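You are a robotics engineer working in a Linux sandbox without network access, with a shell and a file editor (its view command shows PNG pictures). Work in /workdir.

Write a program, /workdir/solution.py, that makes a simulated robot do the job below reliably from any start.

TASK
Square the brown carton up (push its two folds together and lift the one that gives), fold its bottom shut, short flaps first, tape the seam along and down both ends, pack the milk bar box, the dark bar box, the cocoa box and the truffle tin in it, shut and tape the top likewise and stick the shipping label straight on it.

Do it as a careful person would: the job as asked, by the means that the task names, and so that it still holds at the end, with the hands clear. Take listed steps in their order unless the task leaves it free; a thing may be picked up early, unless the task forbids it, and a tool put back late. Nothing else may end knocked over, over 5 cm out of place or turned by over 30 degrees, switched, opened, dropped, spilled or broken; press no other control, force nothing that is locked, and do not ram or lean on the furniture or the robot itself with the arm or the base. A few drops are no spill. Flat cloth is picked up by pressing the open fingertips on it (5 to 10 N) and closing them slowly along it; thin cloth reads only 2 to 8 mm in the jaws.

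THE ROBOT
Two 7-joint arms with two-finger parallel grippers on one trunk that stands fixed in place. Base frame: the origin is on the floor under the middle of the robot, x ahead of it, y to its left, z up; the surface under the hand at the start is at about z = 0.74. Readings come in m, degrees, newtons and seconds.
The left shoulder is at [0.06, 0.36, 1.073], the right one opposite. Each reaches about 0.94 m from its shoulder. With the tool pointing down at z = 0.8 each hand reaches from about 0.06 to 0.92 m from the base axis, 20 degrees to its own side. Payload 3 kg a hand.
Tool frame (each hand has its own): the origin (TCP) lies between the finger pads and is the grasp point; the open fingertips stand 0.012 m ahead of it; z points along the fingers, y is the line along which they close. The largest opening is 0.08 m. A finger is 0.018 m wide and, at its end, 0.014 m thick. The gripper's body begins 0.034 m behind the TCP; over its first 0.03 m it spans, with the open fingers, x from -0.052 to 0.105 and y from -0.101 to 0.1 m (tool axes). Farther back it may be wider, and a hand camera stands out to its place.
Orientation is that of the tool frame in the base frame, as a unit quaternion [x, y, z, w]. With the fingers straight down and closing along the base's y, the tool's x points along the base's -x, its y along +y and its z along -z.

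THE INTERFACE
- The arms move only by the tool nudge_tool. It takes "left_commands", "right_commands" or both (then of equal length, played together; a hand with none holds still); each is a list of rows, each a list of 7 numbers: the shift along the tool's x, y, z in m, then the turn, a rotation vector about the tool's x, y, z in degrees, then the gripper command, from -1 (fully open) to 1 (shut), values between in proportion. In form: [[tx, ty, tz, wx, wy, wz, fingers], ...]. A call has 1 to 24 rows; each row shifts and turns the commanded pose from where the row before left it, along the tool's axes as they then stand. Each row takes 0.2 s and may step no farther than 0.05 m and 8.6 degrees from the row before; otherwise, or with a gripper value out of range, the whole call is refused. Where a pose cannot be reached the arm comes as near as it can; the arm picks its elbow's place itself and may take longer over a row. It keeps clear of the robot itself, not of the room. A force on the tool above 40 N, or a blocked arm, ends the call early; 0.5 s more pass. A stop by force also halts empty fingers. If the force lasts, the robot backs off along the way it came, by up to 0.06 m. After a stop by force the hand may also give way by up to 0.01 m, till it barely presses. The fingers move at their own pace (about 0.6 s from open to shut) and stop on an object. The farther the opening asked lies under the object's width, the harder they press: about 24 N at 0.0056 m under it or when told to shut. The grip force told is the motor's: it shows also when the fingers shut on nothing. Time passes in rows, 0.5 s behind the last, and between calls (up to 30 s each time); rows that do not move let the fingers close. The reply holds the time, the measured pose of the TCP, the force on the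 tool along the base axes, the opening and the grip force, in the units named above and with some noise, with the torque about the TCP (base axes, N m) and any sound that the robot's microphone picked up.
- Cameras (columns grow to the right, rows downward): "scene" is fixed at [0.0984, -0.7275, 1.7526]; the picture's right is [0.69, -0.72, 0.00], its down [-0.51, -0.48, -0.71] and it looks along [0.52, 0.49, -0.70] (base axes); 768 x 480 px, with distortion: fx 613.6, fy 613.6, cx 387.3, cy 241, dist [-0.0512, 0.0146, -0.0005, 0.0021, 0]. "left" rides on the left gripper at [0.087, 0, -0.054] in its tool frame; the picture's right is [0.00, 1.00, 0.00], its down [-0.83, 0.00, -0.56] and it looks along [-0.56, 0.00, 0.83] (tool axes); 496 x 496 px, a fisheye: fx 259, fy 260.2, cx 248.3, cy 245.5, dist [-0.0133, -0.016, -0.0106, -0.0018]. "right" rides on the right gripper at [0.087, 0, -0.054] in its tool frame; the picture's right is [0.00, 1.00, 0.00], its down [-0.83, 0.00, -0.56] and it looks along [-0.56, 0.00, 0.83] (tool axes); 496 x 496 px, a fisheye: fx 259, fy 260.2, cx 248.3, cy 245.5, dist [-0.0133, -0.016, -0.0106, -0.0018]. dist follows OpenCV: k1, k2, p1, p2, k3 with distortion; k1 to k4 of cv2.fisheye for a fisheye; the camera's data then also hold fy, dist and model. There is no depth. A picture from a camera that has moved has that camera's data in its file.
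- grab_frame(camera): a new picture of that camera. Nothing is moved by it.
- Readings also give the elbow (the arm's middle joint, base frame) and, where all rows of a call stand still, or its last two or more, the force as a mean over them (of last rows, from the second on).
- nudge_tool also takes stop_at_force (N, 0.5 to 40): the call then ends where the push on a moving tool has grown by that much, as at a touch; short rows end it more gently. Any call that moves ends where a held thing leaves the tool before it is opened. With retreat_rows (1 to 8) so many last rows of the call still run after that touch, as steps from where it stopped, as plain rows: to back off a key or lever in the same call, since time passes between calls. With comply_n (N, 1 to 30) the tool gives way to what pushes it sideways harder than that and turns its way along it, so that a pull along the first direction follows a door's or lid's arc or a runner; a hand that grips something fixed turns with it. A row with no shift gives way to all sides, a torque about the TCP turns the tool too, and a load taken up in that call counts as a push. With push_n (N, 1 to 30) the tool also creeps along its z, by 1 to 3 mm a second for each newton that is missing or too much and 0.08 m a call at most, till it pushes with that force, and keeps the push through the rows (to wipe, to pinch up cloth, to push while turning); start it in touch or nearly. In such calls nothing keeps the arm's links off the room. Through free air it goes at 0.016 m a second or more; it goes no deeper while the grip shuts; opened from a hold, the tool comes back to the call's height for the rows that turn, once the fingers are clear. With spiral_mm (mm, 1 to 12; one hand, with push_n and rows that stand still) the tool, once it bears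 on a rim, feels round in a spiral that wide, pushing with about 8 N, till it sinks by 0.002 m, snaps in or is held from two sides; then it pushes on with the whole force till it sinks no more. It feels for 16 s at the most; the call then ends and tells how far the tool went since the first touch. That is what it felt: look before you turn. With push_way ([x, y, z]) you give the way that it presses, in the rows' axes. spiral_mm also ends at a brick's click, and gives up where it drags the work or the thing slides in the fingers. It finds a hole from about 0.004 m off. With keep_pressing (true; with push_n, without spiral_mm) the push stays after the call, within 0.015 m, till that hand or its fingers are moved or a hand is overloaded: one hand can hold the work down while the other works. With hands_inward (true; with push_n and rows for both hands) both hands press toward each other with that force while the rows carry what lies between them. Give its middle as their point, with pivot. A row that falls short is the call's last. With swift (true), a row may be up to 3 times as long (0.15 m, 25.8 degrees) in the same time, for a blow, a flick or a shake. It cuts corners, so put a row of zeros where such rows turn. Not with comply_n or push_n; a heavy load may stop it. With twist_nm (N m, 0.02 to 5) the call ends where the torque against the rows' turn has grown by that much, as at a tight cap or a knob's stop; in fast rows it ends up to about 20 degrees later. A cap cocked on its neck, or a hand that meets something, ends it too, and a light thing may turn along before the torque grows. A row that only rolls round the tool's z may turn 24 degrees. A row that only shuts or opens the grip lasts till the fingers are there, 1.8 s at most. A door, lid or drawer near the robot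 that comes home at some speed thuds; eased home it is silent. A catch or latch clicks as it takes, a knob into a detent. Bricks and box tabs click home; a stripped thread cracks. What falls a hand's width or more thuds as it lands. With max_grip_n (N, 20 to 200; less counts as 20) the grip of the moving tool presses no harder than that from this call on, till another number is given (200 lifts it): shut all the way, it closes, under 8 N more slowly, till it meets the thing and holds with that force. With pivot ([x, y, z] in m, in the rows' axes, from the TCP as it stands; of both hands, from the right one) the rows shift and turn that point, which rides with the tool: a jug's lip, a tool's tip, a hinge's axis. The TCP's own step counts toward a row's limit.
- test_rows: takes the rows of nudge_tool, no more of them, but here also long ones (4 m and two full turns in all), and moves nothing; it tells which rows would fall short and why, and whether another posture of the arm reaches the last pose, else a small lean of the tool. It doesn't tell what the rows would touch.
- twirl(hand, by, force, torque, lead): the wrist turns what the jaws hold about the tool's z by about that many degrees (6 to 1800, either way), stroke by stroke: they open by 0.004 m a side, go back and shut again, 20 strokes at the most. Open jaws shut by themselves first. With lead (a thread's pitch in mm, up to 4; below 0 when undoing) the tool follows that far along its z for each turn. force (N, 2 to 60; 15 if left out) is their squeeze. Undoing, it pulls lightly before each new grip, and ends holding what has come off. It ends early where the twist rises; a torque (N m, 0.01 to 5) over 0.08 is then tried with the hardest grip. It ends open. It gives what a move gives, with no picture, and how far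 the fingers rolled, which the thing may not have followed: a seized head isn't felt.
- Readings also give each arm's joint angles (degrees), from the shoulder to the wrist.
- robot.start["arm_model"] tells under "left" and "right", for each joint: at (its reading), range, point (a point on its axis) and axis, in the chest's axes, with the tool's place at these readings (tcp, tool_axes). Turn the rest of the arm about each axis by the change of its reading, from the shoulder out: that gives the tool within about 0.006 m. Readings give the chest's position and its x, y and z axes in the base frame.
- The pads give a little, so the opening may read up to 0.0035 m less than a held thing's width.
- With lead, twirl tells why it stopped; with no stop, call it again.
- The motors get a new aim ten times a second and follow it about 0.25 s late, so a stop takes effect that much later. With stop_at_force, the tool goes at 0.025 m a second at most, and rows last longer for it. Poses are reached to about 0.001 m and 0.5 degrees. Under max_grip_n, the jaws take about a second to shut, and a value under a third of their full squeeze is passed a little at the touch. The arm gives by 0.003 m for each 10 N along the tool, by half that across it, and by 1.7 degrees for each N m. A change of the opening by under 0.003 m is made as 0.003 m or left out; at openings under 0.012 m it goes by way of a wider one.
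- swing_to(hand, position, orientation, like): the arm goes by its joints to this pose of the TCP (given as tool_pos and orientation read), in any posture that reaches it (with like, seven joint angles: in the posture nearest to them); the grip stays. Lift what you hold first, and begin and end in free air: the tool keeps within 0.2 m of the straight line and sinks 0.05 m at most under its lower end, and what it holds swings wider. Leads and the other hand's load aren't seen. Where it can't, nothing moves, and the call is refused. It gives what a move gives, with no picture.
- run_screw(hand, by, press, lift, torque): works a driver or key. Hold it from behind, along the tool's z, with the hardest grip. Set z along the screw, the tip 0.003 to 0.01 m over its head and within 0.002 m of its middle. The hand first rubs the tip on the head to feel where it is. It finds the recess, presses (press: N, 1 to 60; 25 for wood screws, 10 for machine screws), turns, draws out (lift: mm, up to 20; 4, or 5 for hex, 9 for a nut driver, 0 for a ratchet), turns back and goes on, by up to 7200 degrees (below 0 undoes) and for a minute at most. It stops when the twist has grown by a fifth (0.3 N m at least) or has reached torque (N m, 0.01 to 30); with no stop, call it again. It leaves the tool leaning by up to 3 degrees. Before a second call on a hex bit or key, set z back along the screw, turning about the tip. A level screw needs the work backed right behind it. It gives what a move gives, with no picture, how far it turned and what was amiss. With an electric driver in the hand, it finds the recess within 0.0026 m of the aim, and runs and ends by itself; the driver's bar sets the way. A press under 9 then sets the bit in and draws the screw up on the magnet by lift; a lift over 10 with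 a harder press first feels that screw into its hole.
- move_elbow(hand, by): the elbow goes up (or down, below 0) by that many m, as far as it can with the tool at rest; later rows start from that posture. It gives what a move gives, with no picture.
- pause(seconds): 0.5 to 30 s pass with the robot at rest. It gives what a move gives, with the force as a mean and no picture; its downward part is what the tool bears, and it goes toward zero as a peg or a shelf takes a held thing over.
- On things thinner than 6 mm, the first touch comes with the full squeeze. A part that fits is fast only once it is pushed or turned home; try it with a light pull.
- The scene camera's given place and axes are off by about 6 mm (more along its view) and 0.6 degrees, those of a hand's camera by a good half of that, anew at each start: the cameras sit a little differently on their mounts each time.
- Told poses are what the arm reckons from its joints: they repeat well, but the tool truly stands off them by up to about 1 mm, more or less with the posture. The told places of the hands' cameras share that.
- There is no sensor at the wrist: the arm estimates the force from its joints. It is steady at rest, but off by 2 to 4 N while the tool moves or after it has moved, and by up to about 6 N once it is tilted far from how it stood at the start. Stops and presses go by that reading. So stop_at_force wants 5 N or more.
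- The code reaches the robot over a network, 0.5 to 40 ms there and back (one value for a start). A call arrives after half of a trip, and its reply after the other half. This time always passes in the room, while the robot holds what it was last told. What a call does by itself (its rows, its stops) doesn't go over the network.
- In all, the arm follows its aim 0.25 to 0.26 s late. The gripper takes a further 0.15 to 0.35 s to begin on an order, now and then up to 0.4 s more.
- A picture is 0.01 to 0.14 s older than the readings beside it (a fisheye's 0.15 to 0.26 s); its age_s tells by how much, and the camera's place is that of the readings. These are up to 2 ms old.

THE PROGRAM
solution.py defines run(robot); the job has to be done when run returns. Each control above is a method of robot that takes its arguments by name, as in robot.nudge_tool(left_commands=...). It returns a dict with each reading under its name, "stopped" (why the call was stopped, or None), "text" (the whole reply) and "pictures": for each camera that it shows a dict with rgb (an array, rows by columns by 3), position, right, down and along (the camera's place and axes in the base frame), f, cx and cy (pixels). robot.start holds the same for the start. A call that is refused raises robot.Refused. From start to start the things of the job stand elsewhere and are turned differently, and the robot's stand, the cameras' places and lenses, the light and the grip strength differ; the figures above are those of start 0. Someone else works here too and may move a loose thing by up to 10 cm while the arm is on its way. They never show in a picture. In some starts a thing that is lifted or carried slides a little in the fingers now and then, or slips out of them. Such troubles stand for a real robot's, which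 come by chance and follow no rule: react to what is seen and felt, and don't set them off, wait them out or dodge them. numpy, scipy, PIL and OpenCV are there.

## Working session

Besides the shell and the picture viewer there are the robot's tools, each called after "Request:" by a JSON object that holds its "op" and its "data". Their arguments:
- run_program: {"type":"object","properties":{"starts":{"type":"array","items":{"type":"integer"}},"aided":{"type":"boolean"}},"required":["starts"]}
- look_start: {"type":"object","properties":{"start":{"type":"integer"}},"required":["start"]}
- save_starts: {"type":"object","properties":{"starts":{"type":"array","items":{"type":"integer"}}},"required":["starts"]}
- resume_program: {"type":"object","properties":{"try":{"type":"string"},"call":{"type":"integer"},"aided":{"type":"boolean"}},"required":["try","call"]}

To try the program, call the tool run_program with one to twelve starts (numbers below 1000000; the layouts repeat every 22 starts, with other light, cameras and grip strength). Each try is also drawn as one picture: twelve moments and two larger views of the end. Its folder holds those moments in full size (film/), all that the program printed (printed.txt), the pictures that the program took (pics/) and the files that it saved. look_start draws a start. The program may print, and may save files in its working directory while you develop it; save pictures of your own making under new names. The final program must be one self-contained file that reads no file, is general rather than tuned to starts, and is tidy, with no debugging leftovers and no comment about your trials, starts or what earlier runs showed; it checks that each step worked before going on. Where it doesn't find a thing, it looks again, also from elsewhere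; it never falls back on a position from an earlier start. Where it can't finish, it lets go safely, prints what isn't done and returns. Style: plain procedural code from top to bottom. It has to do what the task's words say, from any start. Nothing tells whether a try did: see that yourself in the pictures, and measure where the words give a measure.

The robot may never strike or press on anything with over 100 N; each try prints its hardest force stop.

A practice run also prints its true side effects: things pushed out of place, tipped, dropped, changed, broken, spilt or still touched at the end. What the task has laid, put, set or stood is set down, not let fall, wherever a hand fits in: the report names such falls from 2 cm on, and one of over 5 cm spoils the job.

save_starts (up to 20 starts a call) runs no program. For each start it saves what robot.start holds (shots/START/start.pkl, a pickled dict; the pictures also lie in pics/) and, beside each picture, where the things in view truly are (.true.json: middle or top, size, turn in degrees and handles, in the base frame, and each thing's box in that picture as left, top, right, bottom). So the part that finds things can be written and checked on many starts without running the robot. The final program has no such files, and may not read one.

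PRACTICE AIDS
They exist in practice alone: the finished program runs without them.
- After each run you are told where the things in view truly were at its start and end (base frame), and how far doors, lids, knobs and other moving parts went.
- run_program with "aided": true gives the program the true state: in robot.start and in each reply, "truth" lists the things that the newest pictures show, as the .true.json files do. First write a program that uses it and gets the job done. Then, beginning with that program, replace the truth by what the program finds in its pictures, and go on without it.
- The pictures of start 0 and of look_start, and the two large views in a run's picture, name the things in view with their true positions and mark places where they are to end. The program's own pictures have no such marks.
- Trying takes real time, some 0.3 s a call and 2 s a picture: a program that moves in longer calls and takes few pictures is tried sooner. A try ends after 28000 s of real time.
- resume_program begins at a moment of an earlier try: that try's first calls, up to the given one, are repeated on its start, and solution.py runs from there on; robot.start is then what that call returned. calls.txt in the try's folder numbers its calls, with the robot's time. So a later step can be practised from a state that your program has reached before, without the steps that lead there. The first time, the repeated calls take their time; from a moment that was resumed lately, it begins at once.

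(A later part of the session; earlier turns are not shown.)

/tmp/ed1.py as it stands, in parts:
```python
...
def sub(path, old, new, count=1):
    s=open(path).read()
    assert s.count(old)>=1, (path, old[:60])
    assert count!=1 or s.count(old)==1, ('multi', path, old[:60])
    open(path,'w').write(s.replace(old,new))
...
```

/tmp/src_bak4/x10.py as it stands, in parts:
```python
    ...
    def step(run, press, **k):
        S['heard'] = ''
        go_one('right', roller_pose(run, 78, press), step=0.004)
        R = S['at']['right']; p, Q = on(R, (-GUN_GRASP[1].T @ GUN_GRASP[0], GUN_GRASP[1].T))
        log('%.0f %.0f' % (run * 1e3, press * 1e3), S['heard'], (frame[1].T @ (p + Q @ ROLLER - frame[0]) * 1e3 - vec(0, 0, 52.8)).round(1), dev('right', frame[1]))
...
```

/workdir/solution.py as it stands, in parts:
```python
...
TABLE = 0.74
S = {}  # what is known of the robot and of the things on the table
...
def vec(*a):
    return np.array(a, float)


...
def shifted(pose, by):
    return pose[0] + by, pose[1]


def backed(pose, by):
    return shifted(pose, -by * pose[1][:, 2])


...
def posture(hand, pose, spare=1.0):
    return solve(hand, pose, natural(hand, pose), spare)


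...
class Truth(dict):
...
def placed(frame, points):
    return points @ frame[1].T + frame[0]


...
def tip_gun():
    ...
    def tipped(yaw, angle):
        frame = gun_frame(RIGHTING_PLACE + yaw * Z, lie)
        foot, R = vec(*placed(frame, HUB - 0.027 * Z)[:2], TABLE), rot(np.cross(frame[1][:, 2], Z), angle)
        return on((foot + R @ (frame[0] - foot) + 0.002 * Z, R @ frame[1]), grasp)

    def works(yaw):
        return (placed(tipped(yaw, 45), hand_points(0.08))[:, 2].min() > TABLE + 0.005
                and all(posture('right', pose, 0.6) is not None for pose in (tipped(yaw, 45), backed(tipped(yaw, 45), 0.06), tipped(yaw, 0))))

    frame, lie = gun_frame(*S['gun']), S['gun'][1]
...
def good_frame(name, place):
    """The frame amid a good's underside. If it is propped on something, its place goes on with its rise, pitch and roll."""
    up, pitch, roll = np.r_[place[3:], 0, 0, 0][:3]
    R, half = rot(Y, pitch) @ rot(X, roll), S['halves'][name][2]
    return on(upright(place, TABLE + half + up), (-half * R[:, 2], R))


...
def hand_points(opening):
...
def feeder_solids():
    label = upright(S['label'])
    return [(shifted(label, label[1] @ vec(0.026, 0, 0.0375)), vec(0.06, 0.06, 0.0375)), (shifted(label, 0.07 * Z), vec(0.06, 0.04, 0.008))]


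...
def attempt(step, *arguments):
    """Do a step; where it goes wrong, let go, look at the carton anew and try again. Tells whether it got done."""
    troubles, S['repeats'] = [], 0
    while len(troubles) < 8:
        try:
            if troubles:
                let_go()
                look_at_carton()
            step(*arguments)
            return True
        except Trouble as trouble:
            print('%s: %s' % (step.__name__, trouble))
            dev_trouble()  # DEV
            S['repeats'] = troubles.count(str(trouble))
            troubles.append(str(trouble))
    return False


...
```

```bash
cd /workdir; cat /tmp/ed1.py; sed -n 806,1176p src/job.py
```

```text
import re
def sub(path, old, new, count=1):
    s=open(path).read()
    assert s.count(old)>=1, (path, old[:60])
    assert count!=1 or s.count(old)==1, ('multi', path, old[:60])
    open(path,'w').write(s.replace(old,new))
def between(path, start, end, new):
    s=open(path).read()
    i=s.index(start); j=s.index(end,i) if end else len(s)
    open(path,'w').write(s[:i]+new+s[j:])
C,V,J=('/workdir/src/%s.py'%n for n in ('core','vision','job'))


def half_size(name):
    return vec(0.0285, 0.0285, 0.0185) if 'tin' in name else vec(0.045, 0.026, 0.018)


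def width(name):
    return 2 * S['halves'][name][1]


def good_frame(name, place):
    """The frame amid a good's underside. If it is propped on something, its place goes on with its rise, pitch and roll."""
    up, pitch, roll = np.r_[place[3:], 0, 0, 0][:3]
    R, half = rot(Y, pitch) @ rot(X, roll), S['halves'][name][2]
    return on(upright(place, TABLE + half + up), (-half * R[:, 2], R))


def block(low, high, pitch=0.012):
    """Points all over the faces of a block."""
    points = grid(*[span(a, b, pitch) for a, b in zip(low, high)])
    return points[((points == low) | (points == high)).any(1)]


def hand_points(opening):
    parts = [block((-0.02, -0.101, -0.1), (0.02, 0.101, -0.034), 0.02), block((-0.052, -0.016, -0.078), (-0.028, 0.016, -0.042)),
             block((0.069, -0.013, -0.082), (0.105, 0.013, -0.048)), block((-0.045, -0.045, -0.2), (0.045, 0.045, -0.107), 0.03)]
    for z in span(-0.034, 0.012, 0.008):
        out = opening / 2 + np.interp(z, [-0.02, -0.006, 0.012], [0.026, 0.017, 0.014])
        parts.append([(x, side * y, z) for x in (-0.01, 0.01) for y in (opening / 2, out) for side in (1, -1)])
    return np.vstack(parts)


def clearance(points, solids):
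    """The least distance of the points from the solids, each a frame with half sizes."""
    least = 1.0
    for (p, R), half in solids:
        over = np.abs((points - p) @ R) - half
        least = min(least, (np.linalg.norm(np.maximum(over, 0), axis=1) + np.minimum(over.max(1), 0)).min())
    return least


def feeder_solids():
    label = upright(S['label'])
    return [(shifted(label, label[1] @ vec(0.026, 0, 0.0375)), vec(0.06, 0.06, 0.0375)), (shifted(label, 0.07 * Z), vec(0.06, 0.04, 0.008))]


def solids_near(name, goods, carton):
    """What the hand has to keep clear of at a good: the other goods, the feeder and the open carton."""
    solids = [(backed(good_frame(other, place), -S['halves'][other][2]), S['halves'][other]) for other, place in goods.items() if other != name]
    solids += feeder_solids()
    if carton is not None:
        frame = upright(carton)
        solids += [(shifted(frame, 0.053 * Z), vec(0.114, 0.079, 0.053)),
                   (shifted(frame, 0.138 * Z), vec(0.112, 0.116, 0.034)), (shifted(frame, 0.13 * Z), vec(0.168, 0.076, 0.03))]
    return solids


def grasp_on(name, pitch, along, depth, roll=0, yaw=0):
    """Jaws across a good, at a share of the way from its middle to its end and this deep under its top."""
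    half = S['halves'][name]
    pose = vec(along * half[0], 0, 2 * half[2] - depth), rot(X, roll) @ rot(Y, -pitch) @ np.diag([1.0, -1, -1])
    return on((np.zeros(3), rot(Z, yaw)), pose)


def grasp_yaws(name):
    return range(0, 360, 20 if 'tin' in name else 180)


def stands(name):
    return S['halves'][name][2] > 0.04


def moving_grasps(name):
    if stands(name):
        return [grasp_on(name, -25, 0.5, 0.012, yaw=yaw) for yaw in grasp_yaws(name)]
    leans = [(0, 0), (25, 0), (45, 0)] if 'tin' in name else [*grid((0, 25), (0, -0.45, 0.45)), (45, -0.45)]
    return [grasp_on(name, pitch, along, depth, roll, yaw) for depth, roll in ((0.009, 0), (0.002, 0), (0.002, 9), (0.002, -9))
            for pitch, along in leans for yaw in grasp_yaws(name)]


def grasp_room(name, pose, solids):
    points = placed(pose, hand_points(width(name) + 0.016))
    return clearance(np.vstack([points, points + 0.04 * Z, points + 0.09 * Z]), solids)


def best_grasp(name, place, grasps, solids, margin=0.0):
    """The grasp with the most room and the least twist of the wrist that the left arm reaches, or None."""
    poses = [on(good_frame(name, place), grasp) for grasp in grasps]
    rooms = [min(grasp_room(name, pose, solids), 0.012) for pose in poses]
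    for i in sorted(range(len(grasps)), key=lambda i: (-rooms[i], abs(natural('left', poses[i])[6] + 30) // 50)):
        if rooms[i] > 0.003 + margin and all(posture('left', shifted(poses[i], up * Z), 1 + 30 * margin) is not None for up in (0, 0.22)):
            return grasps[i]
    return None


def packing_grasp(name, goods, carton, margin=0.0):
    grasps = [grasp_on(name, *PACKING[name][:3], yaw=yaw) for yaw in grasp_yaws(name)]
    return None if stands(name) else best_grasp(name, goods[name], grasps, solids_near(name, goods, carton), margin)


def outline(name, place):
    half = S['halves'][name]
    return placed(upright(place), block((-half[0], -half[1], 0.017), (half[0], half[1], 0.019)))


def lies_well(name, goods, margin=0.0):
    """Is this good flat on the table, out of the way of the work on the carton, and can it be taken for packing?"""
    return (len(goods[name]) == 3 and outline(name, goods[name])[:, 1].min() > 2 * margin
            and packing_grasp(name, goods, PACK_PLACE, margin) is not None)


def obstacles(name, carton):
    """What a good has to keep clear of: the carton, flat while its place is None, and all that the hand has to."""
    flat = [(on(upright(S['lying'][0]), (vec(0, -0.075, 0.018), np.eye(3))), vec(0.127, 0.185, 0.02))] if carton is None else []
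    return solids_near(name, S['goods'], carton) + flat


def fits(name, place, solids, gap):
    points, (front, left) = outline(name, place), S['edges']
    return points[:, 0].min() > front + 0.01 and points[:, 1].max() < left - 0.01 and clearance(points, solids) > gap


def free_place(name, grasp, carton):
    """The nearest place where this good, held by this grasp, can be set down and lies well."""
    goods, (front, left) = S['goods'], S['edges']
    solids = obstacles(name, carton)
    others = [other for other in goods if other != name and lies_well(other, goods)]
    places = [vec(x, y, goods[name][2] + yaw) for x in span(front + 0.04, 0.86, 0.025) for y in span(0.06, left - 0.04, 0.025)
              for yaw in range(-150, 181, 30)]
    for place in sorted(places, key=lambda p: np.linalg.norm(p[:2] - goods[name][:2]) + 4e-4 * abs(p[2] - goods[name][2])):
        after = {**goods, name: place}
        if (fits(name, place, solids, 0.02) and grasp_room(name, on(upright(place), grasp), solids) > 0.005
                and lies_well(name, after, 0.007) and best_grasp(name, place, [grasp], solids) is not None
                and all(lies_well(other, after) for other in others)):
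            return place
    return None


def slide_out(name, carton):
    """Drag a good that the jaws cannot get round, under the fingertips, to where they can."""
    start, solids = S['goods'][name][:3], obstacles(name, carton)
    gap = min(0.006, clearance(outline(name, start), solids) - 0.001)
    points = hand_points(0.02)
    presses = [grasp_on(name, 0, 0, -0.012 - S['goods'][name][3:4].sum(), yaw=yaw) for yaw in (90, 270)]
    for far in span(0.03, 0.12, 0.015):
        for bearing in range(0, 360, 20):
            way = [start + k * vec(cos(bearing), sin(bearing), 0) for k in span(0, far, 0.015)]
            if not all(fits(name, place, solids, gap) for place in way[1:]):
                continue
            if grasp_room_at_best(name, way[-1], solids) < 0.01:
                continue
            for press in presses:
                poses = [on(upright(place), press) for place in way]
                if (all(clearance(points @ R.T + p, solids) > 0.003 for p, R in poses)
                        and all(posture('left', pose) is not None for pose in (poses[0], poses[-1]))):
                    log('slide', name, start, '->', way[-1])  # DEV
                    S['jaws']['left'] = 0.02
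                    travel('left', above(poses[0]))
                    go_one('left', shifted(poses[0], 0.015 * Z), step=0.03)
                    if not go_one('left', shifted(poses[0], -0.008 * Z), touch=6):
                        height = S['at']['left'][0][2] - 0.003
                        go_one('left', at_height(poses[0], height), at_height(poses[-1], height), step=0.008)
                    S['astray'].add(name)
                    look_at_goods(name)
                    return True
    return False


def grasp_room_at_best(name, place, solids):
    grasp = best_grasp(name, place, moving_grasps(name), solids)
    return 0 if grasp is None else grasp_room(name, on(upright(place), grasp), solids)


def take_good(name, grasp):
    """Lift a good off the table; False if it is not where it was, or is not caught."""
    pose = on(good_frame(name, S['goods'][name]), grasp)
    S['jaws']['left'] = width(name) + 0.016
    travel('left', above(pose))
    go_one('left', shifted(pose, 0.04 * Z), step=0.03)
    seen = find_good([picture('left')], name, S['goods'][name])
    if near(seen, S['goods'][name], 0.008, 6):
        pose = on(good_frame(name, seen), grasp)
        S['astray'].add(name)
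        if go_one('left', shifted(pose, 0.03 * Z), pose, touch=8):
            set_jaws(left=0)
            if holds('left', width(name)):
                S['loads']['left'] = pose
                go_one('left', shifted(pose, min(0.136, S['ceiling']) * Z))
                expect(holds('left', width(name)), 'the %s has slipped' % name)
                return True
            set_jaws(left=width(name) + 0.016)
    log('missed', name, dev('left'))  # DEV
    return False


def move_good(name, carton=None):
    """Set a good down where it lies well, on its side if it stands on its end; False if there is no way to do so now."""
    grasp = best_grasp(name, S['goods'][name], moving_grasps(name), obstacles(name, carton))
    if grasp is None or not stands(name) and free_place(name, grasp, carton) is None:
        log('no move', name, S['goods'][name], grasp is None)  # DEV
        return False
    if take_good(name, grasp):
        if stands(name):
            S['halves'][name] = S['halves'][name][::-1]
            grasp = grasp_on(name, 65, -0.73, 0.013)
        place = free_place(name, grasp, carton)
        log('move', name, S['goods'][name], '->', place)  # DEV
        expect(place is not None, 'there is no room for the %s' % name)
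        S['goods'][name] = place
        travel('left', above(on(upright(place), grasp)))
        set_down('left', on(upright(place), grasp))
        S['astray'].remove(name)
    look_at_goods(name)
    return True


def look_at_goods(*needed):
    """Find the goods on the table anew, from more places if the needed ones do not show at once or may have fallen."""
    def find(view):
        views.extend(view)
        for name in unseen[:]:
            if name in S['astray']:
                place = find_fallen(views, name) if len(views) > 2 else None
            else:
                place = find_good(view, name, S['goods'][name])
            if place is not None:
                S['goods'][name] = place
                if len(place) == 3:
                    S['astray'].discard(name)
                unseen.remove(name)
        return None if set(needed) & set(unseen) else True

    unseen, views = list(S['goods']), []
    looks = [(0.71, 0.12, 0, 22), (0.73, 0.28, 0, 22), (0.75, 0.08, -50, 30), (0.83, 0.1, 180, 0), (0.62, 0.05, 0, 22)]
    peer('left', ' or '.join('the ' + name for name in needed), looks, find)


def make_room():
    """Move the goods that lie where the carton is worked on, or too near to be taken beside it."""
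    look_at_goods(*(S['astray'] or GOODS))
    for _ in range(8):
        awkward = [name for name in GOODS if len(S['goods'][name]) > 3] or [name for name in GOODS if not lies_well(name, S['goods'])]
        if not any(move_good(name) for name in awkward) and not any(slide_out(name, None) for name in awkward):
            break
    log('awkward', awkward)  # DEV
    if not gun_lies_at(gun_parking(), 0.01, 5):
        take_gun()
        lay_gun(gun_parking())
    look_at_carton()


def packing_pose(name, raised, aside):
    """The hand's pose with the good at its place in the carton, or one place aside; raised, it is nearer the middle and more upright."""
    *grasp, spot, droop, roll = PACKING[name]
    half, spot, roll = S['halves'][name], spot + 0.061 * aside * X, roll + 18 * aside
    lowest = half[0] * sin(droop) + half[1] * abs(sin(roll)) * cos(droop) + ('tin' in name) * 2 * S['halves']['cocoa box'][2]
    spot = spot * vec(np.interp(raised, [0.01, 0.04, 0.15], [1, 0.9, 0.6]), 1, 1) + (lowest + raised - 0.0522) * Z
    R = rot(Z, -90) @ rot(Y, np.interp(raised, [0.06, 0.15], [droop, 5])) @ rot(X, np.interp(raised, [0.04, 0.15], [roll, max(roll, 3)]))
    return on(on(box_frame(), (spot, R)), grasp_on(name, *grasp))


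def stow(name):
    """Lower the good that the left hand holds into the carton, until it rests low enough for the flaps to shut over it."""
    def way(*heights):
        return [packing_pose(name, height, aside) for height in heights]

    over = at_height(packing_pose(name, 0.15, 0), TABLE + 0.2 + 2 * S['halves'][name][2])
    travel('left', (vec(0.68, 0.14, over[0][2] - 0.065), over[1]))
    go_one('left', (vec(0.68, 0.08, over[0][2]), over[1]), over)
    for aside, most in ((0, 0.014), (-1, 0.014), (1, 0.014)) if 'tin' in name else [(0, 0.052)]:
        expect(holds('left', width(name)), 'the %s has slipped' % name)
        go_one('left', *way(0.06), step=0.02)
        if not go_one('left', *way(0.04, 0.01, -0.001), touch=7):
            go_one('left', *way(-0.001), touch=7)  # a light touch may have been a wall's
        high = S['at']['left'][0][2] - way(0)[0][0][2]
        picture('left'); log('placed', name, aside, '%.1f' % (high * 1e3), dev('left'), TRUTH[name]['centre'], TRUTH[name]['tilt']); held_off(name)  # DEV
        if high < most:
            set_jaws(left=width(name) + 0.01)
            del S['loads']['left']
        go_one('left', *way(max(high, 0.04), 0.06), over, step=0.03)
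        if high < most:
            return
    raise Trouble('the %s does not go down' % name)


def lies_inside(name):
    aim_camera('left', box_frame()[0], 40, 20, 0.31)
    view = picture('left')
    log('inside', name, ['%.3f' % share_inside(view, other) for other in GOODS], TRUTH[name]['centre'], TRUTH[name]['tilt'])  # DEV
    return share_inside(view, name) > (0.08 if 'cocoa' in name else 0.04)


def pack(name):
    """Put a good into the carton; where the hand cannot get at it for that, move it first, or the carton."""
    for _ in range(9):
        if name in S['astray'] and lies_inside(name):
            del S['goods'][name]
            look_at_carton()
            return
        look_at_goods(name)
        carton = S['box']['place']
        grasp = packing_grasp(name, S['goods'], carton)
        if grasp is not None and near(carton, PACK_PLACE, 0.016, 5):
            if take_good(name, grasp):
                stow(name)
        elif packing_grasp(name, S['goods'], PACK_PLACE, 0.004) is not None:
            slide_carton(PACK_PLACE)
        elif not move_good(name, carton):
            if not near(carton, ASIDE_PLACE, 0.017, 7):
                slide_carton(ASIDE_PLACE)
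            else:
                expect(slide_out(name, carton), 'the %s lies where it cannot be taken' % name)
    raise Trouble('the %s could not be packed' % name)


# ---------------------------------------------------------------- the label

def label_pinch(frame, along, up, pitch):
    """The left hand's pose at the near end of the label, whose frame is given, pitched down toward it."""
    return on(frame, (vec(along, 0, up), axes(vec(cos(pitch), 0, -sin(pitch)), vec(sin(pitch), 0, cos(pitch)))))


def look_at_label():
    looks = [(0.81, 0.1, 0, 24), (0.82, 0.25, 0, 24), (0.85, 0.0, -30, 35), (0.85, 0.1, 180, 0)]
    S['label'] = peer('left', 'the label', looks, lambda views: find_label(views, S['label']))


def take_label():
    """Pinch the end that hangs over the feeder and peel the label off."""
    look_at_label()
    frame = upright(S['label'], TABLE + 0.075)
    S['jaws']['left'] = 0.03
    travel('left', label_pinch(frame, -0.13, 0.2, 40), like=(45, 25, -35, 118, -25, 0, -45))
    go_one('left', label_pinch(frame, -0.09, 0.007, 40))
    settle('left')
    go_one('left', label_pinch(frame, -0.051, 0.007, 40), step=0.01)
    S['jaws']['left'] = 0.018
    go_one('left', label_pinch(frame, -0.041, 0.02, 40), step=0.002)
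    set_jaws(left=0)
    go_one('left', label_pinch(frame, -0.036, 0.067, 40), label_pinch(frame, -0.03, 0.12, 40), step=0.005)
    go_one('left', label_pinch(frame, -0.06, 0.17, 40))


def stick_label():
    """Lay the label along the left long flap, pin its far end, let go of the near one and press all of it on."""
    def dab(along, height, lean=0):
        R = rot(Y, lean) @ axes(-Z, -Y)
        return on(frame, (vec(along, 0, height + 0.009 * sin(lean)) - 0.012 * R[:, 2], R))

    take_label()
    frame = on(box_frame(), (vec(0, 0.036, 0.0528), np.eye(3)))
    go_one('left', label_pinch(frame, -0.011, 0.13, 40))
    settle('left')
    go_one('left', *[label_pinch(frame, *way) for way in ((-0.011, 0.08, 40), (-0.028, 0.06, 45), (-0.039, 0.033, 50))], step=0.005)
    S['jaws']['right'] = 0.04
    travel('right', shifted(dab(0.05, 0.1, 10), -0.2 * frame[1][:, 1]))
    go_one('right', dab(0.06, 0.05, 12), dab(0.04, 0.01, 12), step=0.03)
    go_one('right', dab(0.04, -0.005, 12), step=0.003)
    set_jaws(left=0.02)
    go_one('left', label_pinch(frame, -0.055, 0.033, 50), step=0.004)
    go_one('left', label_pinch(frame, -0.09, 0.04, 50), step=0.004)
    go_one('left', shifted(label_pinch(frame, -0.1, 0.06, 50), 0.2 * frame[1][:, 1]))
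    stand_by('left')
    go_one('right', dab(0.04, 0.008, 12), dab(0.03, 0.03))
    for along in span(0.028, -0.046, 0.019):
        go_one('right', dab(along, 0.012), dab(along, -0.005), dab(along, -0.005), dab(along, 0.012), step=0.004)
    place = vec(*frame[0][:2], S['box']['place'][2])
    seen = watch('the label on the carton', frame[0], lambda views: find_stuck_label(views, place))
    log('label', seen - place, 'q%.2f' % S['support'], TRUTH['shipping label']['centre'], TRUTH['shipping label']['yaw'], TRUTH['shipping label']['foot_top_z'])  # DEV
    expect(near(seen, place, 0.02, 8), 'the label is not straight')
```

```bash
cd /workdir; cat > /tmp/e200.py <<'EOF'
import sys; sys.path.insert(0,'/tmp')
from ed1 import *
sub(J,'''        return (placed(tipped(yaw, 45), hand_points(0.08))[:, 2].min() > TABLE + 0.005
                and all(posture('right', pose, 0.6) is not None for pose in (tipped(yaw, 45), backed(tipped(yaw, 45), 0.06), tipped(yaw, 0))))
''','''        end = tipped(yaw, 45)
        return (placed(end, hand_points(0.08))[:, 2].min() > TABLE + 0.005
                and all(posture('right', pose, 0.6) is not None for pose in (end, backed(end, 0.06), tipped(yaw, 0))))
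''')
sub(J,'''    return [(shifted(label, label[1] @ vec(0.026, 0, 0.0375)), vec(0.06, 0.06, 0.0375)), (shifted(label, 0.07 * Z), vec(0.06, 0.04, 0.008))]
''','''    return [(shifted(label, label[1] @ vec(0.026, 0, 0.0375)), vec(0.06, 0.06, 0.0375)),
            (shifted(label, 0.07 * Z), vec(0.06, 0.04, 0.008))]
''')
sub(J,'''    solids = [(backed(good_frame(other, place), -S['halves'][other][2]), S['halves'][other]) for other, place in goods.items() if other != name]
    solids += feeder_solids()
''','''    solids = feeder_solids() + [(backed(good_frame(other, place), -S['halves'][other][2]), S['halves'][other])
                                for other, place in goods.items() if other != name]
''')
sub(J,'''        except Trouble as trouble:
            print('%s: %s' % (step.__name__, trouble))''','''        except (Trouble, ValueError, cv2.error) as trouble:  # also a fit to a picture that breaks down
            print('%s: %s' % (step.__name__, trouble))''')
EOF
python3 /tmp/e200.py; python3 src/final.py; grep -n -i "truth\|DEV\|log(" solution.py | head
```

```text
unused: []
undefined: []
lines 1923 longest 138 over140 0
keys ['aim', 'astray', 'at', 'bare', 'box', 'ceiling', 'chest', 'edges', 'goods', 'greys', 'gun', 'gun_home', 'halves', 'heard', 'jaws', 'label', 'loads', 'lying', 'model', 'mounts', 'repeats', 'reply', 'robot', 'squeeze']
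327:    chroma = -np.diff(np.log(table))
356:            a, b = np.moveaxis(-np.diff(np.log(rgb + 0.05)), 2, 0)
688:        return np.log(red / blue)
```

Request:
{"op": "run_program", "data": {"starts": [108,93,94,95,96,97,98,99,100,101,102,103]}}

```text
start 108: the program ran to its end; ended at 1275 s after 762 calls; force stops 1, the hardest at 40 N; side effects: none; picture: runs/106_start108/film.png
truly, at the start (base frame, m): brown carton middle [0.702, -0.209, 0.742], turned -99.0 degrees; milk bar box middle [0.655, 0.274, 0.758], turned -174.0 degrees; brown carton inside top [0.658, -0.202, 0.818], turned -99.0 degrees; dark bar box middle [0.67, 0.136, 0.758], turned 54.0 degrees; cocoa box middle [0.809, 0.252, 0.758], turned 133.0 degrees; truffle tin middle [0.666, 0.011, 0.758], turned 23.0 degrees; shipping label middle [0.77, 0.013, 0.815], turned -87.0 degrees; brown carton left bottom flap middle [0.623, -0.161, 0.748], turned to 0.0 degrees (shut 90.0, open 0.0); brown carton front bottom flap middle [0.614, -0.195, 0.742], turned to 0.0 degrees (shut 90.0, open 0.0); brown carton left wall middle [0.707, -0.175, 0.748], turned to 2.0 degrees (shut 90.0, open 0.0); brown carton back bottom flap middle [0.59, -0.343, 0.751], turned to 0.0 degrees (shut 90.0, open 0.0); brown carton back wall middle [0.677, -0.357, 0.751], turned to 178.0 degrees (shut 90.0, open 0.0); brown carton left top flap middle [0.791, -0.188, 0.748], turned to 0.0 degrees (shut 90.0, open 0.0); brown carton right bottom flap middle [0.588, -0.378, 0.744], turned to -0.0 degrees (shut 90.0, open 0.0); brown carton front top flap middle [0.789, -0.224, 0.742], turned to 0.0 degrees (shut 90.0, open 0.0); brown carton right wall middle [0.672, -0.392, 0.744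], turned to 2.0 degrees (shut 90.0, open 0.0)
truly, at the end (base frame, m): brown carton middle [0.665, -0.271, 0.792], turned 160.0 degrees; shipping label middle [0.701, -0.163, 0.845], turned -110.0 degrees; brown carton front top flap middle [0.678, -0.235, 0.843], turned to 90.2 degrees (shut 90.0, open 0.0); brown carton right top flap middle [0.619, -0.172, 0.839], turned to 89.9 degrees (shut 90.0, open 0.0); brown carton back top flap middle [0.698, -0.161, 0.843], turned to 90.2 degrees (shut 90.0, open 0.0); brown carton left top flap middle [0.757, -0.225, 0.839], turned to 89.9 degrees (shut 90.0, open 0.0); brown carton right wall middle [0.583, -0.16, 0.792], turned to 87.5 degrees (shut 90.0, open 0.0); brown carton back wall middle [0.711, -0.125, 0.792], turned to 92.5 degrees (shut 90.0, open 0.0); brown carton left wall middle [0.793, -0.236, 0.792], turned to 87.5 degrees (shut 90.0, open 0.0); label feeder middle [0.795, 0.016, 0.777], turned -89.0 degrees
truly, parts that move: brown carton left bottom flap turns from 90 (shut) to 0 (open) degrees: 0 at the start, -0.4 to 122.3 on the way, 89.7 at the end; brown carton front bottom flap turns from 90 (shut) to 0 (open) degrees: 0 at the start, -61.3 to 90.3 on the way, 90 at the end; brown carton left wall turns from 90 (shut) to 0 (open) degrees: 2 at the start, 2 to 134.7 on the way, 87.5 at the end; brown carton back bottom flap turns from 90 (shut) to 0 (open) degrees: 0 at the start, -61.7 to 90.3 on the way, 90 at the end; brown carton back wall turns from 90 (shut) to 0 (open) degrees: 178 at the start, 45.3 to 178 on the way, 92.5 at the end; brown carton left top flap turns from 90 (shut) to 0 (open) degrees: 0 at the start, -88.7 to 131.5 on the way, 89.9 at the end; brown carton right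 bottom flap turns from 90 (shut) to 0 (open) degrees: -0 at the start, -0 to 129.7 on the way, 89.7 at the end; brown carton front top flap turns from 90 (shut) to 0 (open) degrees: 0 at the start, -80.4 to 90.3 on the way, 90.2 at the end
erect: a move was stopped: stopped in row 13 (left hand): the force on the tool passed its limit at 40 N (the readings are from after the stop); the commanded pose is now the measured one
pack: a move was stopped: stopped in row 20 (left hand): the held thing left the tool; the commanded pose is now the measured one
tape_seam: a move was stopped: stopped in row 3 (right hand): the held thing left the tool; the commanded pose is now the measured one
tape_seam: the tape gun has slid in the jaws
The carton is packed, taped and labelled.

start 93: the program ran to its end; ended at 1038 s after 611 calls; force stops 0; side effects: none; picture: runs/106_start93/film.png
truly, at the start (base frame, m): milk bar box middle [0.627, 0.061, 0.758], turned -120.0 degrees; brown carton inside top [0.685, -0.225, 0.818], turned -90.0 degrees; dark bar box middle [0.715, -0.069, 0.758], turned 175.0 degrees; cocoa box middle [0.748, 0.184, 0.758], turned 120.0 degrees; truffle tin middle [0.601, 0.168, 0.758], turned -159.0 degrees; shipping label middle [0.88, 0.0, 0.815], turned -90.0 degrees; brown carton back bottom flap middle [0.641, -0.375, 0.751], turned to 0.0 degrees (shut 90.0, open 0.0); brown carton right bottom flap middle [0.645, -0.41, 0.744], turned to -0.0 degrees (shut 90.0, open 0.0); brown carton front bottom flap middle [0.641, -0.225, 0.742], turned to 0.0 degrees (shut 90.0, open 0.0); brown carton back wall middle [0.73, -0.375, 0.751], turned to 178.0 degrees (shut 90.0, open 0.0); brown carton left bottom flap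 middle [0.645, -0.19, 0.748], turned to 0.0 degrees (shut 90.0, open 0.0); brown carton right wall middle [0.73, -0.41, 0.744], turned to 2.0 degrees (shut 90.0, open 0.0); brown carton left wall middle [0.73, -0.19, 0.748], turned to 2.0 degrees (shut 90.0, open 0.0); brown carton back top flap middle [0.819, -0.375, 0.751], turned to 0.0 degrees (shut 90.0, open 0.0); brown carton right top flap middle [0.815, -0.41, 0.744], turned to -0.0 degrees (shut 90.0, open 0.0); brown carton front top flap middle [0.819, -0.225, 0.742], turned to 0.0 degrees (shut 90.0, open 0.0)
truly, at the end (base frame, m): brown carton middle [0.664, -0.274, 0.792], turned 162.0 degrees; shipping label middle [0.698, -0.166, 0.845], turned -108.0 degrees; brown carton front top flap middle [0.676, -0.237, 0.843], turned to 90.2 degrees (shut 90.0, open 0.0); brown carton right top flap middle [0.616, -0.175, 0.839], turned to 89.9 degrees (shut 90.0, open 0.0); brown carton back top flap middle [0.694, -0.162, 0.843], turned to 90.2 degrees (shut 90.0, open 0.0); brown carton left top flap middle [0.755, -0.224, 0.839], turned to 89.9 degrees (shut 90.0, open 0.0); brown carton right wall middle [0.579, -0.165, 0.792], turned to 87.5 degrees (shut 90.0, open 0.0); brown carton back wall middle [0.706, -0.126, 0.792], turned to 92.5 degrees (shut 90.0, open 0.0); brown carton left wall middle [0.792, -0.234, 0.792], turned to 87.5 degrees (shut 90.0, open 0.0)
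truly, parts that move: brown carton back bottom flap turns from 90 (shut) to 0 (open) degrees: 0 at the start, -61.5 to 90.3 on the way, 90 at the end; brown carton right bottom flap turns from 90 (shut) to 0 (open) degrees: -0 at the start, -0 to 127.4 on the way, 89.7 at the end; brown carton front bottom flap turns from 90 (shut) to 0 (open) degrees: 0 at the start, -61.7 to 90.3 on the way, 90 at the end; brown carton back wall turns from 90 (shut) to 0 (open) degrees: 178 at the start, 45.2 to 178 on the way, 92.5 at the end; brown carton left bottom flap turns from 90 (shut) to 0 (open) degrees: 0 at the start, 0 to 126.3 on the way, 89.7 at the end; brown carton right wall turns from 90 (shut) to 0 (open) degrees: 2 at the start, 2 to 134.8 on the way, 87.5 at the end; brown carton left wall turns from 90 (shut) to 0 (open) degrees: 2 at the start, 2 to 134.8 on the way, 87.5 at the end; brown carton back top flap turns from 90 (shut) to 0 (open) degrees: 0 at the start, -61.7 to 90.3 on the way, 90.2 at the end
The carton is packed, taped and labelled.

start 94: the program ran to its end; ended at 1179 s after 731 calls; force stops 0; side effects: none; picture: runs/106_start94/film.png
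truly, at the start (base frame, m): brown carton middle [0.726, -0.138, 0.742], turned -97.0 degrees; milk bar box middle [0.606, 0.102, 0.758], turned 65.0 degrees; brown carton inside top [0.682, -0.133, 0.818], turned -97.0 degrees; dark bar box middle [0.747, 0.096, 0.758], turned -97.0 degrees; cocoa box middle [0.744, 0.204, 0.758], turned 2.0 degrees; truffle tin middle [0.602, 0.218, 0.758], turned -46.0 degrees; shipping label middle [0.888, 0.114, 0.815], turned -103.0 degrees; brown carton back bottom flap middle [0.62, -0.277, 0.751], turned to 0.0 degrees (shut 90.0, open 0.0); brown carton right bottom flap middle [0.62, -0.312, 0.744], turned to -0.0 degrees (shut 90.0, open 0.0); brown carton back wall middle [0.709, -0.287, 0.751], turned to 178.0 degrees (shut 90.0, open 0.0); brown carton right wall middle [0.704, -0.322, 0.744], turned to 2.0 degrees (shut 90.0, open 0.0); brown carton front bottom flap middle [0.638, -0.128, 0.742], turned to 0.0 degrees (shut 90.0, open 0.0); brown carton left bottom flap middle [0.646, -0.094, 0.748], turned to 0.0 degrees (shut 90.0, open 0.0); brown carton back top flap middle [0.797, -0.298, 0.751], turned to 0.0 degrees (shut 90.0, open 0.0); brown carton left wall middle [0.73, -0.103, 0.748], turned to 2.0 degrees (shut 90.0, open 0.0); red tape gun middle [0.76, -0.475, 0.769], turned 3.0 degrees
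truly, at the end (base frame, m): brown carton middle [0.666, -0.272, 0.792], turned 161.0 degrees; shipping label middle [0.7, -0.164, 0.845], turned -110.0 degrees; brown carton front top flap middle [0.679, -0.235, 0.843], turned to 90.2 degrees (shut 90.0, open 0.0); brown carton right top flap middle [0.619, -0.172, 0.839], turned to 89.9 degrees (shut 90.0, open 0.0); brown carton back top flap middle [0.698, -0.16, 0.843], turned to 90.2 degrees (shut 90.0, open 0.0); brown carton left top flap middle [0.757, -0.223, 0.839], turned to 89.9 degrees (shut 90.0, open 0.0); brown carton right wall middle [0.582, -0.161, 0.792], turned to 87.5 degrees (shut 90.0, open 0.0); brown carton back wall middle [0.71, -0.124, 0.792], turned to 92.5 degrees (shut 90.0, open 0.0); brown carton left wall middle [0.794, -0.234, 0.792], turned to 87.5 degrees (shut 90.0, open 0.0)
truly, parts that move: brown carton back bottom flap turns from 90 (shut) to 0 (open) degrees: 0 at the start, -61.8 to 90.3 on the way, 90 at the end; brown carton right bottom flap turns from 90 (shut) to 0 (open) degrees: -0 at the start, -0 to 130.5 on the way, 89.7 at the end; brown carton back wall turns from 90 (shut) to 0 (open) degrees: 178 at the start, 45 to 178 on the way, 92.5 at the end; brown carton right wall turns from 90 (shut) to 0 (open) degrees: 2 at the start, 2 to 135 on the way, 87.5 at the end; brown carton front bottom flap turns from 90 (shut) to 0 (open) degrees: 0 at the start, -61.7 to 90.3 on the way, 90 at the end; brown carton left bottom flap turns from 90 (shut) to 0 (open) degrees: 0 at the start, -1 to 124 on the way, 89.7 at the end; brown carton back top flap turns from 90 (shut) to 0 (open) degrees: 0 at the start, -61.4 to 90.3 on the way, 90.2 at the end; brown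 carton left wall turns from 90 (shut) to 0 (open) degrees: 2 at the start, 2 to 135 on the way, 87.5 at the end
make_room: a move was stopped: stopped in row 2 (left hand): the held thing left the tool; the commanded pose is now the measured one
make_room: a move was stopped: stopped in row 3 (right hand): the held thing left the tool; the commanded pose is now the measured one
make_room: a move was stopped: stopped in row 3 (right hand): the held thing left the tool; the commanded pose is now the measured one
make_room: a move was stopped: stopped in row 4 (right hand): the held thing left the tool; the commanded pose is now the measured one
The carton is packed, taped and labelled.

start 95: the program ran to its end; ended at 1067 s after 622 calls; force stops 0; side effects: none; picture: runs/106_start95/film.png
truly, at the start (base frame, m): brown carton middle [0.66, -0.052, 0.742], turned -94.0 degrees; milk bar box middle [0.664, 0.132, 0.758], turned 174.0 degrees; brown carton inside top [0.616, -0.049, 0.818], turned -94.0 degrees; dark bar box middle [0.644, 0.29, 0.758], turned 138.0 degrees; cocoa box middle [0.781, 0.165, 0.758], turned -86.0 degrees; truffle tin middle [0.908, 0.221, 0.758], turned 83.0 degrees; shipping label middle [0.891, 0.073, 0.815], turned -84.0 degrees; brown carton back wall middle [0.649, -0.202, 0.751], turned to 178.0 degrees (shut 90.0, open 0.0); brown carton back bottom flap middle [0.561, -0.196, 0.751], turned to 0.0 degrees (shut 90.0, open 0.0); brown carton back top flap middle [0.738, -0.208, 0.751], turned to 0.0 degrees (shut 90.0, open 0.0); brown carton front bottom flap middle [0.572, -0.046, 0.742], turned to 0.0 degrees (shut 90.0, open 0.0); brown carton left wall middle [0.663, -0.017, 0.748], turned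 to 2.0 degrees (shut 90.0, open 0.0); brown carton left bottom flap middle [0.578, -0.011, 0.748], turned to 0.0 degrees (shut 90.0, open 0.0); brown carton front top flap middle [0.749, -0.059, 0.742], turned to 0.0 degrees (shut 90.0, open 0.0); brown carton left top flap middle [0.747, -0.023, 0.748], turned to 0.0 degrees (shut 90.0, open 0.0)
truly, at the end (base frame, m): brown carton middle [0.665, -0.269, 0.792], turned 161.0 degrees; shipping label middle [0.701, -0.164, 0.845], turned -109.0 degrees; brown carton front top flap middle [0.677, -0.233, 0.843], turned to 90.2 degrees (shut 90.0, open 0.0); brown carton right top flap middle [0.619, -0.17, 0.839], turned to 89.9 degrees (shut 90.0, open 0.0); brown carton back top flap middle [0.698, -0.158, 0.843], turned to 90.2 degrees (shut 90.0, open 0.0); brown carton left top flap middle [0.757, -0.22, 0.839], turned to 89.9 degrees (shut 90.0, open 0.0); brown carton right wall middle [0.582, -0.159, 0.792], turned to 88.2 degrees (shut 90.0, open 0.0); brown carton back wall middle [0.711, -0.122, 0.792], turned to 91.8 degrees (shut 90.0, open 0.0)
truly, parts that move: brown carton back wall turns from 90 (shut) to 0 (open) degrees: 178 at the start, 45.3 to 178 on the way, 91.8 at the end; brown carton back bottom flap turns from 90 (shut) to 0 (open) degrees: 0 at the start, -62 to 90.3 on the way, 90 at the end; brown carton back top flap turns from 90 (shut) to 0 (open) degrees: 0 at the start, -62.1 to 90.3 on the way, 90.2 at the end; brown carton front bottom flap turns from 90 (shut) to 0 (open) degrees: 0 at the start, -61.6 to 90.3 on the way, 90 at the end; brown carton left wall turns from 90 (shut) to 0 (open) degrees: 2 at the start, 2 to 134.7 on the way, 88.2 at the end; brown carton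 left bottom flap turns from 90 (shut) to 0 (open) degrees: 0 at the start, -0.2 to 121.8 on the way, 89.7 at the end; brown carton front top flap turns from 90 (shut) to 0 (open) degrees: 0 at the start, -79.4 to 90.3 on the way, 90.2 at the end; brown carton left top flap turns from 90 (shut) to 0 (open) degrees: 0 at the start, -87.5 to 130.9 on the way, 89.9 at the end
The carton is packed, taped and labelled.

start 96: the program ran to its end; ended at 1332 s after 774 calls; force stops 0; side effects: cocoa box was let fall 4 cm into its place; picture: runs/106_start96/film.png
truly, at the start (base frame, m): brown carton middle [0.664, -0.25, 0.742], turned -61.0 degrees; milk bar box middle [0.599, 0.072, 0.758], turned -100.0 degrees; brown carton inside top [0.625, -0.271, 0.818], turned -61.0 degrees; dark bar box middle [0.808, 0.117, 0.758], turned 159.0 degrees; cocoa box middle [0.691, 0.033, 0.758], turned -112.0 degrees; truffle tin middle [0.793, -0.021, 0.758], turned -18.0 degrees; shipping label middle [0.91, -0.05, 0.815], turned -101.0 degrees; brown carton left bottom flap middle [0.572, -0.26, 0.748], turned to 0.0 degrees (shut 90.0, open 0.0); brown carton front bottom flap middle [0.586, -0.293, 0.742], turned to 0.0 degrees (shut 90.0, open 0.0); brown carton left wall middle [0.647, -0.219, 0.748], turned to 2.0 degrees (shut 90.0, open 0.0); brown carton back bottom flap middle [0.659, -0.424, 0.751], turned to 0.0 degrees (shut 90.0, open 0.0); brown carton left top flap middle [0.721, -0.178, 0.748], turned to 0.0 degrees (shut 90.0, open 0.0); brown carton front top flap middle [0.741, -0.206, 0.742], turned to 0.0 degrees (shut 90.0, open 0.0); brown carton back wall middle [0.737, -0.381, 0.751], turned to 178.0 degrees (shut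 90.0, open 0.0); brown carton back top flap middle [0.814, -0.337, 0.751], turned to 0.0 degrees (shut 90.0, open 0.0)
truly, at the end (base frame, m): brown carton middle [0.663, -0.269, 0.792], turned 161.0 degrees; shipping label middle [0.699, -0.163, 0.845], turned -110.0 degrees; brown carton front top flap middle [0.676, -0.233, 0.843], turned to 90.2 degrees (shut 90.0, open 0.0); brown carton right top flap middle [0.617, -0.17, 0.839], turned to 89.9 degrees (shut 90.0, open 0.0); brown carton back top flap middle [0.695, -0.158, 0.843], turned to 90.2 degrees (shut 90.0, open 0.0); brown carton left top flap middle [0.755, -0.222, 0.839], turned to 89.9 degrees (shut 90.0, open 0.0); brown carton right wall middle [0.58, -0.159, 0.792], turned to 87.5 degrees (shut 90.0, open 0.0); brown carton back wall middle [0.708, -0.122, 0.792], turned to 92.5 degrees (shut 90.0, open 0.0); brown carton left wall middle [0.791, -0.233, 0.792], turned to 87.5 degrees (shut 90.0, open 0.0)
truly, parts that move: brown carton left bottom flap turns from 90 (shut) to 0 (open) degrees: 0 at the start, 0 to 123.4 on the way, 89.7 at the end; brown carton front bottom flap turns from 90 (shut) to 0 (open) degrees: 0 at the start, -61.5 to 90.3 on the way, 90 at the end; brown carton left wall turns from 90 (shut) to 0 (open) degrees: 2 at the start, 2 to 133.6 on the way, 87.5 at the end; brown carton back bottom flap turns from 90 (shut) to 0 (open) degrees: 0 at the start, -61.8 to 90.3 on the way, 90 at the end; brown carton left top flap turns from 90 (shut) to 0 (open) degrees: 0 at the start, -88.5 to 128.6 on the way, 89.9 at the end; brown carton front top flap turns from 90 (shut) to 0 (open) degrees: 0 at the start, -79.9 to 90.3 on the way, 90.2 at the end; brown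 carton back wall turns from 90 (shut) to 0 (open) degrees: 178 at the start, 46.4 to 178 on the way, 92.5 at the end; brown carton back top flap turns from 90 (shut) to 0 (open) degrees: 0 at the start, -61.7 to 90.3 on the way, 90.2 at the end
tape_seam: a move was stopped: stopped in row 7 (right hand): the held thing left the tool; the commanded pose is now the measured one
tape_seam: a move was stopped: stopped in row 15 (right hand): the held thing left the tool; the commanded pose is now the measured one
tape_seam: a move was stopped: stopped in row 17 (right hand): the held thing left the tool; the commanded pose is now the measured one
tape_seam: a move was stopped: stopped in row 9 (right hand): the held thing left the tool; the commanded pose is now the measured one
The carton is packed, taped and labelled.

start 97: the program ran to its end; ended at 1262 s after 776 calls; force stops 1, the hardest at 40 N; side effects: none; picture: runs/106_start97/film.png
truly, at the start (base frame, m): brown carton middle [0.709, -0.14, 0.742], turned -67.0 degrees; milk bar box middle [0.669, 0.102, 0.758], turned -146.0 degrees; brown carton inside top [0.668, -0.158, 0.818], turned -67.0 degrees; dark bar box middle [0.808, 0.071, 0.758], turned 86.0 degrees; cocoa box middle [0.743, 0.303, 0.758], turned 69.0 degrees; truffle tin middle [0.748, 0.207, 0.758], turned 90.0 degrees; shipping label middle [0.925, 0.176, 0.815], turned -101.0 degrees; brown carton left bottom flap middle [0.618, -0.141, 0.748], turned to 0.0 degrees (shut 90.0, open 0.0); brown carton front bottom flap middle [0.628, -0.175, 0.742], turned to 0.0 degrees (shut 90.0, open 0.0); brown carton left wall middle [0.696, -0.108, 0.748], turned to 2.0 degrees (shut 90.0, open 0.0); brown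 carton back bottom flap middle [0.685, -0.313, 0.751], turned to 0.0 degrees (shut 90.0, open 0.0); label feeder middle [0.95, 0.171, 0.777], turned -101.0 degrees; brown carton left top flap middle [0.774, -0.075, 0.748], turned to 0.0 degrees (shut 90.0, open 0.0); brown carton right bottom flap middle [0.703, -0.344, 0.744], turned to -0.0 degrees (shut 90.0, open 0.0); brown carton back wall middle [0.767, -0.279, 0.751], turned to 178.0 degrees (shut 90.0, open 0.0); brown carton front top flap middle [0.791, -0.106, 0.742], turned to 0.0 degrees (shut 90.0, open 0.0)
truly, at the end (base frame, m): brown carton middle [0.664, -0.271, 0.792], turned 161.0 degrees; shipping label middle [0.699, -0.162, 0.845], turned -109.0 degrees; brown carton front top flap middle [0.676, -0.235, 0.843], turned to 90.2 degrees (shut 90.0, open 0.0); brown carton right top flap middle [0.617, -0.172, 0.839], turned to 89.9 degrees (shut 90.0, open 0.0); brown carton back top flap middle [0.696, -0.16, 0.843], turned to 90.2 degrees (shut 90.0, open 0.0); brown carton left top flap middle [0.755, -0.223, 0.839], turned to 89.9 degrees (shut 90.0, open 0.0); brown carton right wall middle [0.58, -0.161, 0.792], turned to 87.5 degrees (shut 90.0, open 0.0); brown carton back wall middle [0.708, -0.124, 0.792], turned to 92.5 degrees (shut 90.0, open 0.0); brown carton left wall middle [0.792, -0.234, 0.792], turned to 87.5 degrees (shut 90.0, open 0.0)
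truly, parts that move: brown carton left bottom flap turns from 90 (shut) to 0 (open) degrees: 0 at the start, 0 to 123.6 on the way, 89.7 at the end; brown carton front bottom flap turns from 90 (shut) to 0 (open) degrees: 0 at the start, -61.7 to 90.3 on the way, 90 at the end; brown carton left wall turns from 90 (shut) to 0 (open) degrees: 2 at the start, 2 to 134.6 on the way, 87.5 at the end; brown carton back bottom flap turns from 90 (shut) to 0 (open) degrees: 0 at the start, -61.9 to 90.3 on the way, 90 at the end; brown carton left top flap turns from 90 (shut) to 0 (open) degrees: 0 at the start, -89.5 to 130.3 on the way, 89.9 at the end; brown carton right bottom flap turns from 90 (shut) to 0 (open) degrees: -0 at the start, -0 to 130.6 on the way, 89.7 at the end; brown carton back wall turns from 90 (shut) to 0 (open) degrees: 178 at the start, 45.4 to 178 on the way, 92.5 at the end; brown carton front top flap turns from 90 (shut) to 0 (open) degrees: 0 at the start, -80.5 to 90.3 on the way, 90.2 at the end
make_room: a move was stopped: stopped in row 3 (left hand): the held thing left the tool; the commanded pose is now the measured one
erect: a move was stopped: stopped in row 13 (left hand): the force on the tool passed its limit at 40 N (the readings are from after the stop); the commanded pose is now the measured one
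tape_seam: a move was stopped: stopped in row 7 (right hand): the held thing left the tool; the commanded pose is now the measured one
pack: a move was stopped: stopped in row 4 (left hand): the held thing left the tool; the commanded pose is now the measured one
tape_seam: the tape gun has slid in the jaws
The carton is packed, taped and labelled.

start 98: the program ran to its end; ended at 1120 s after 649 calls; force stops 0; side effects: none; picture: runs/106_start98/film.png
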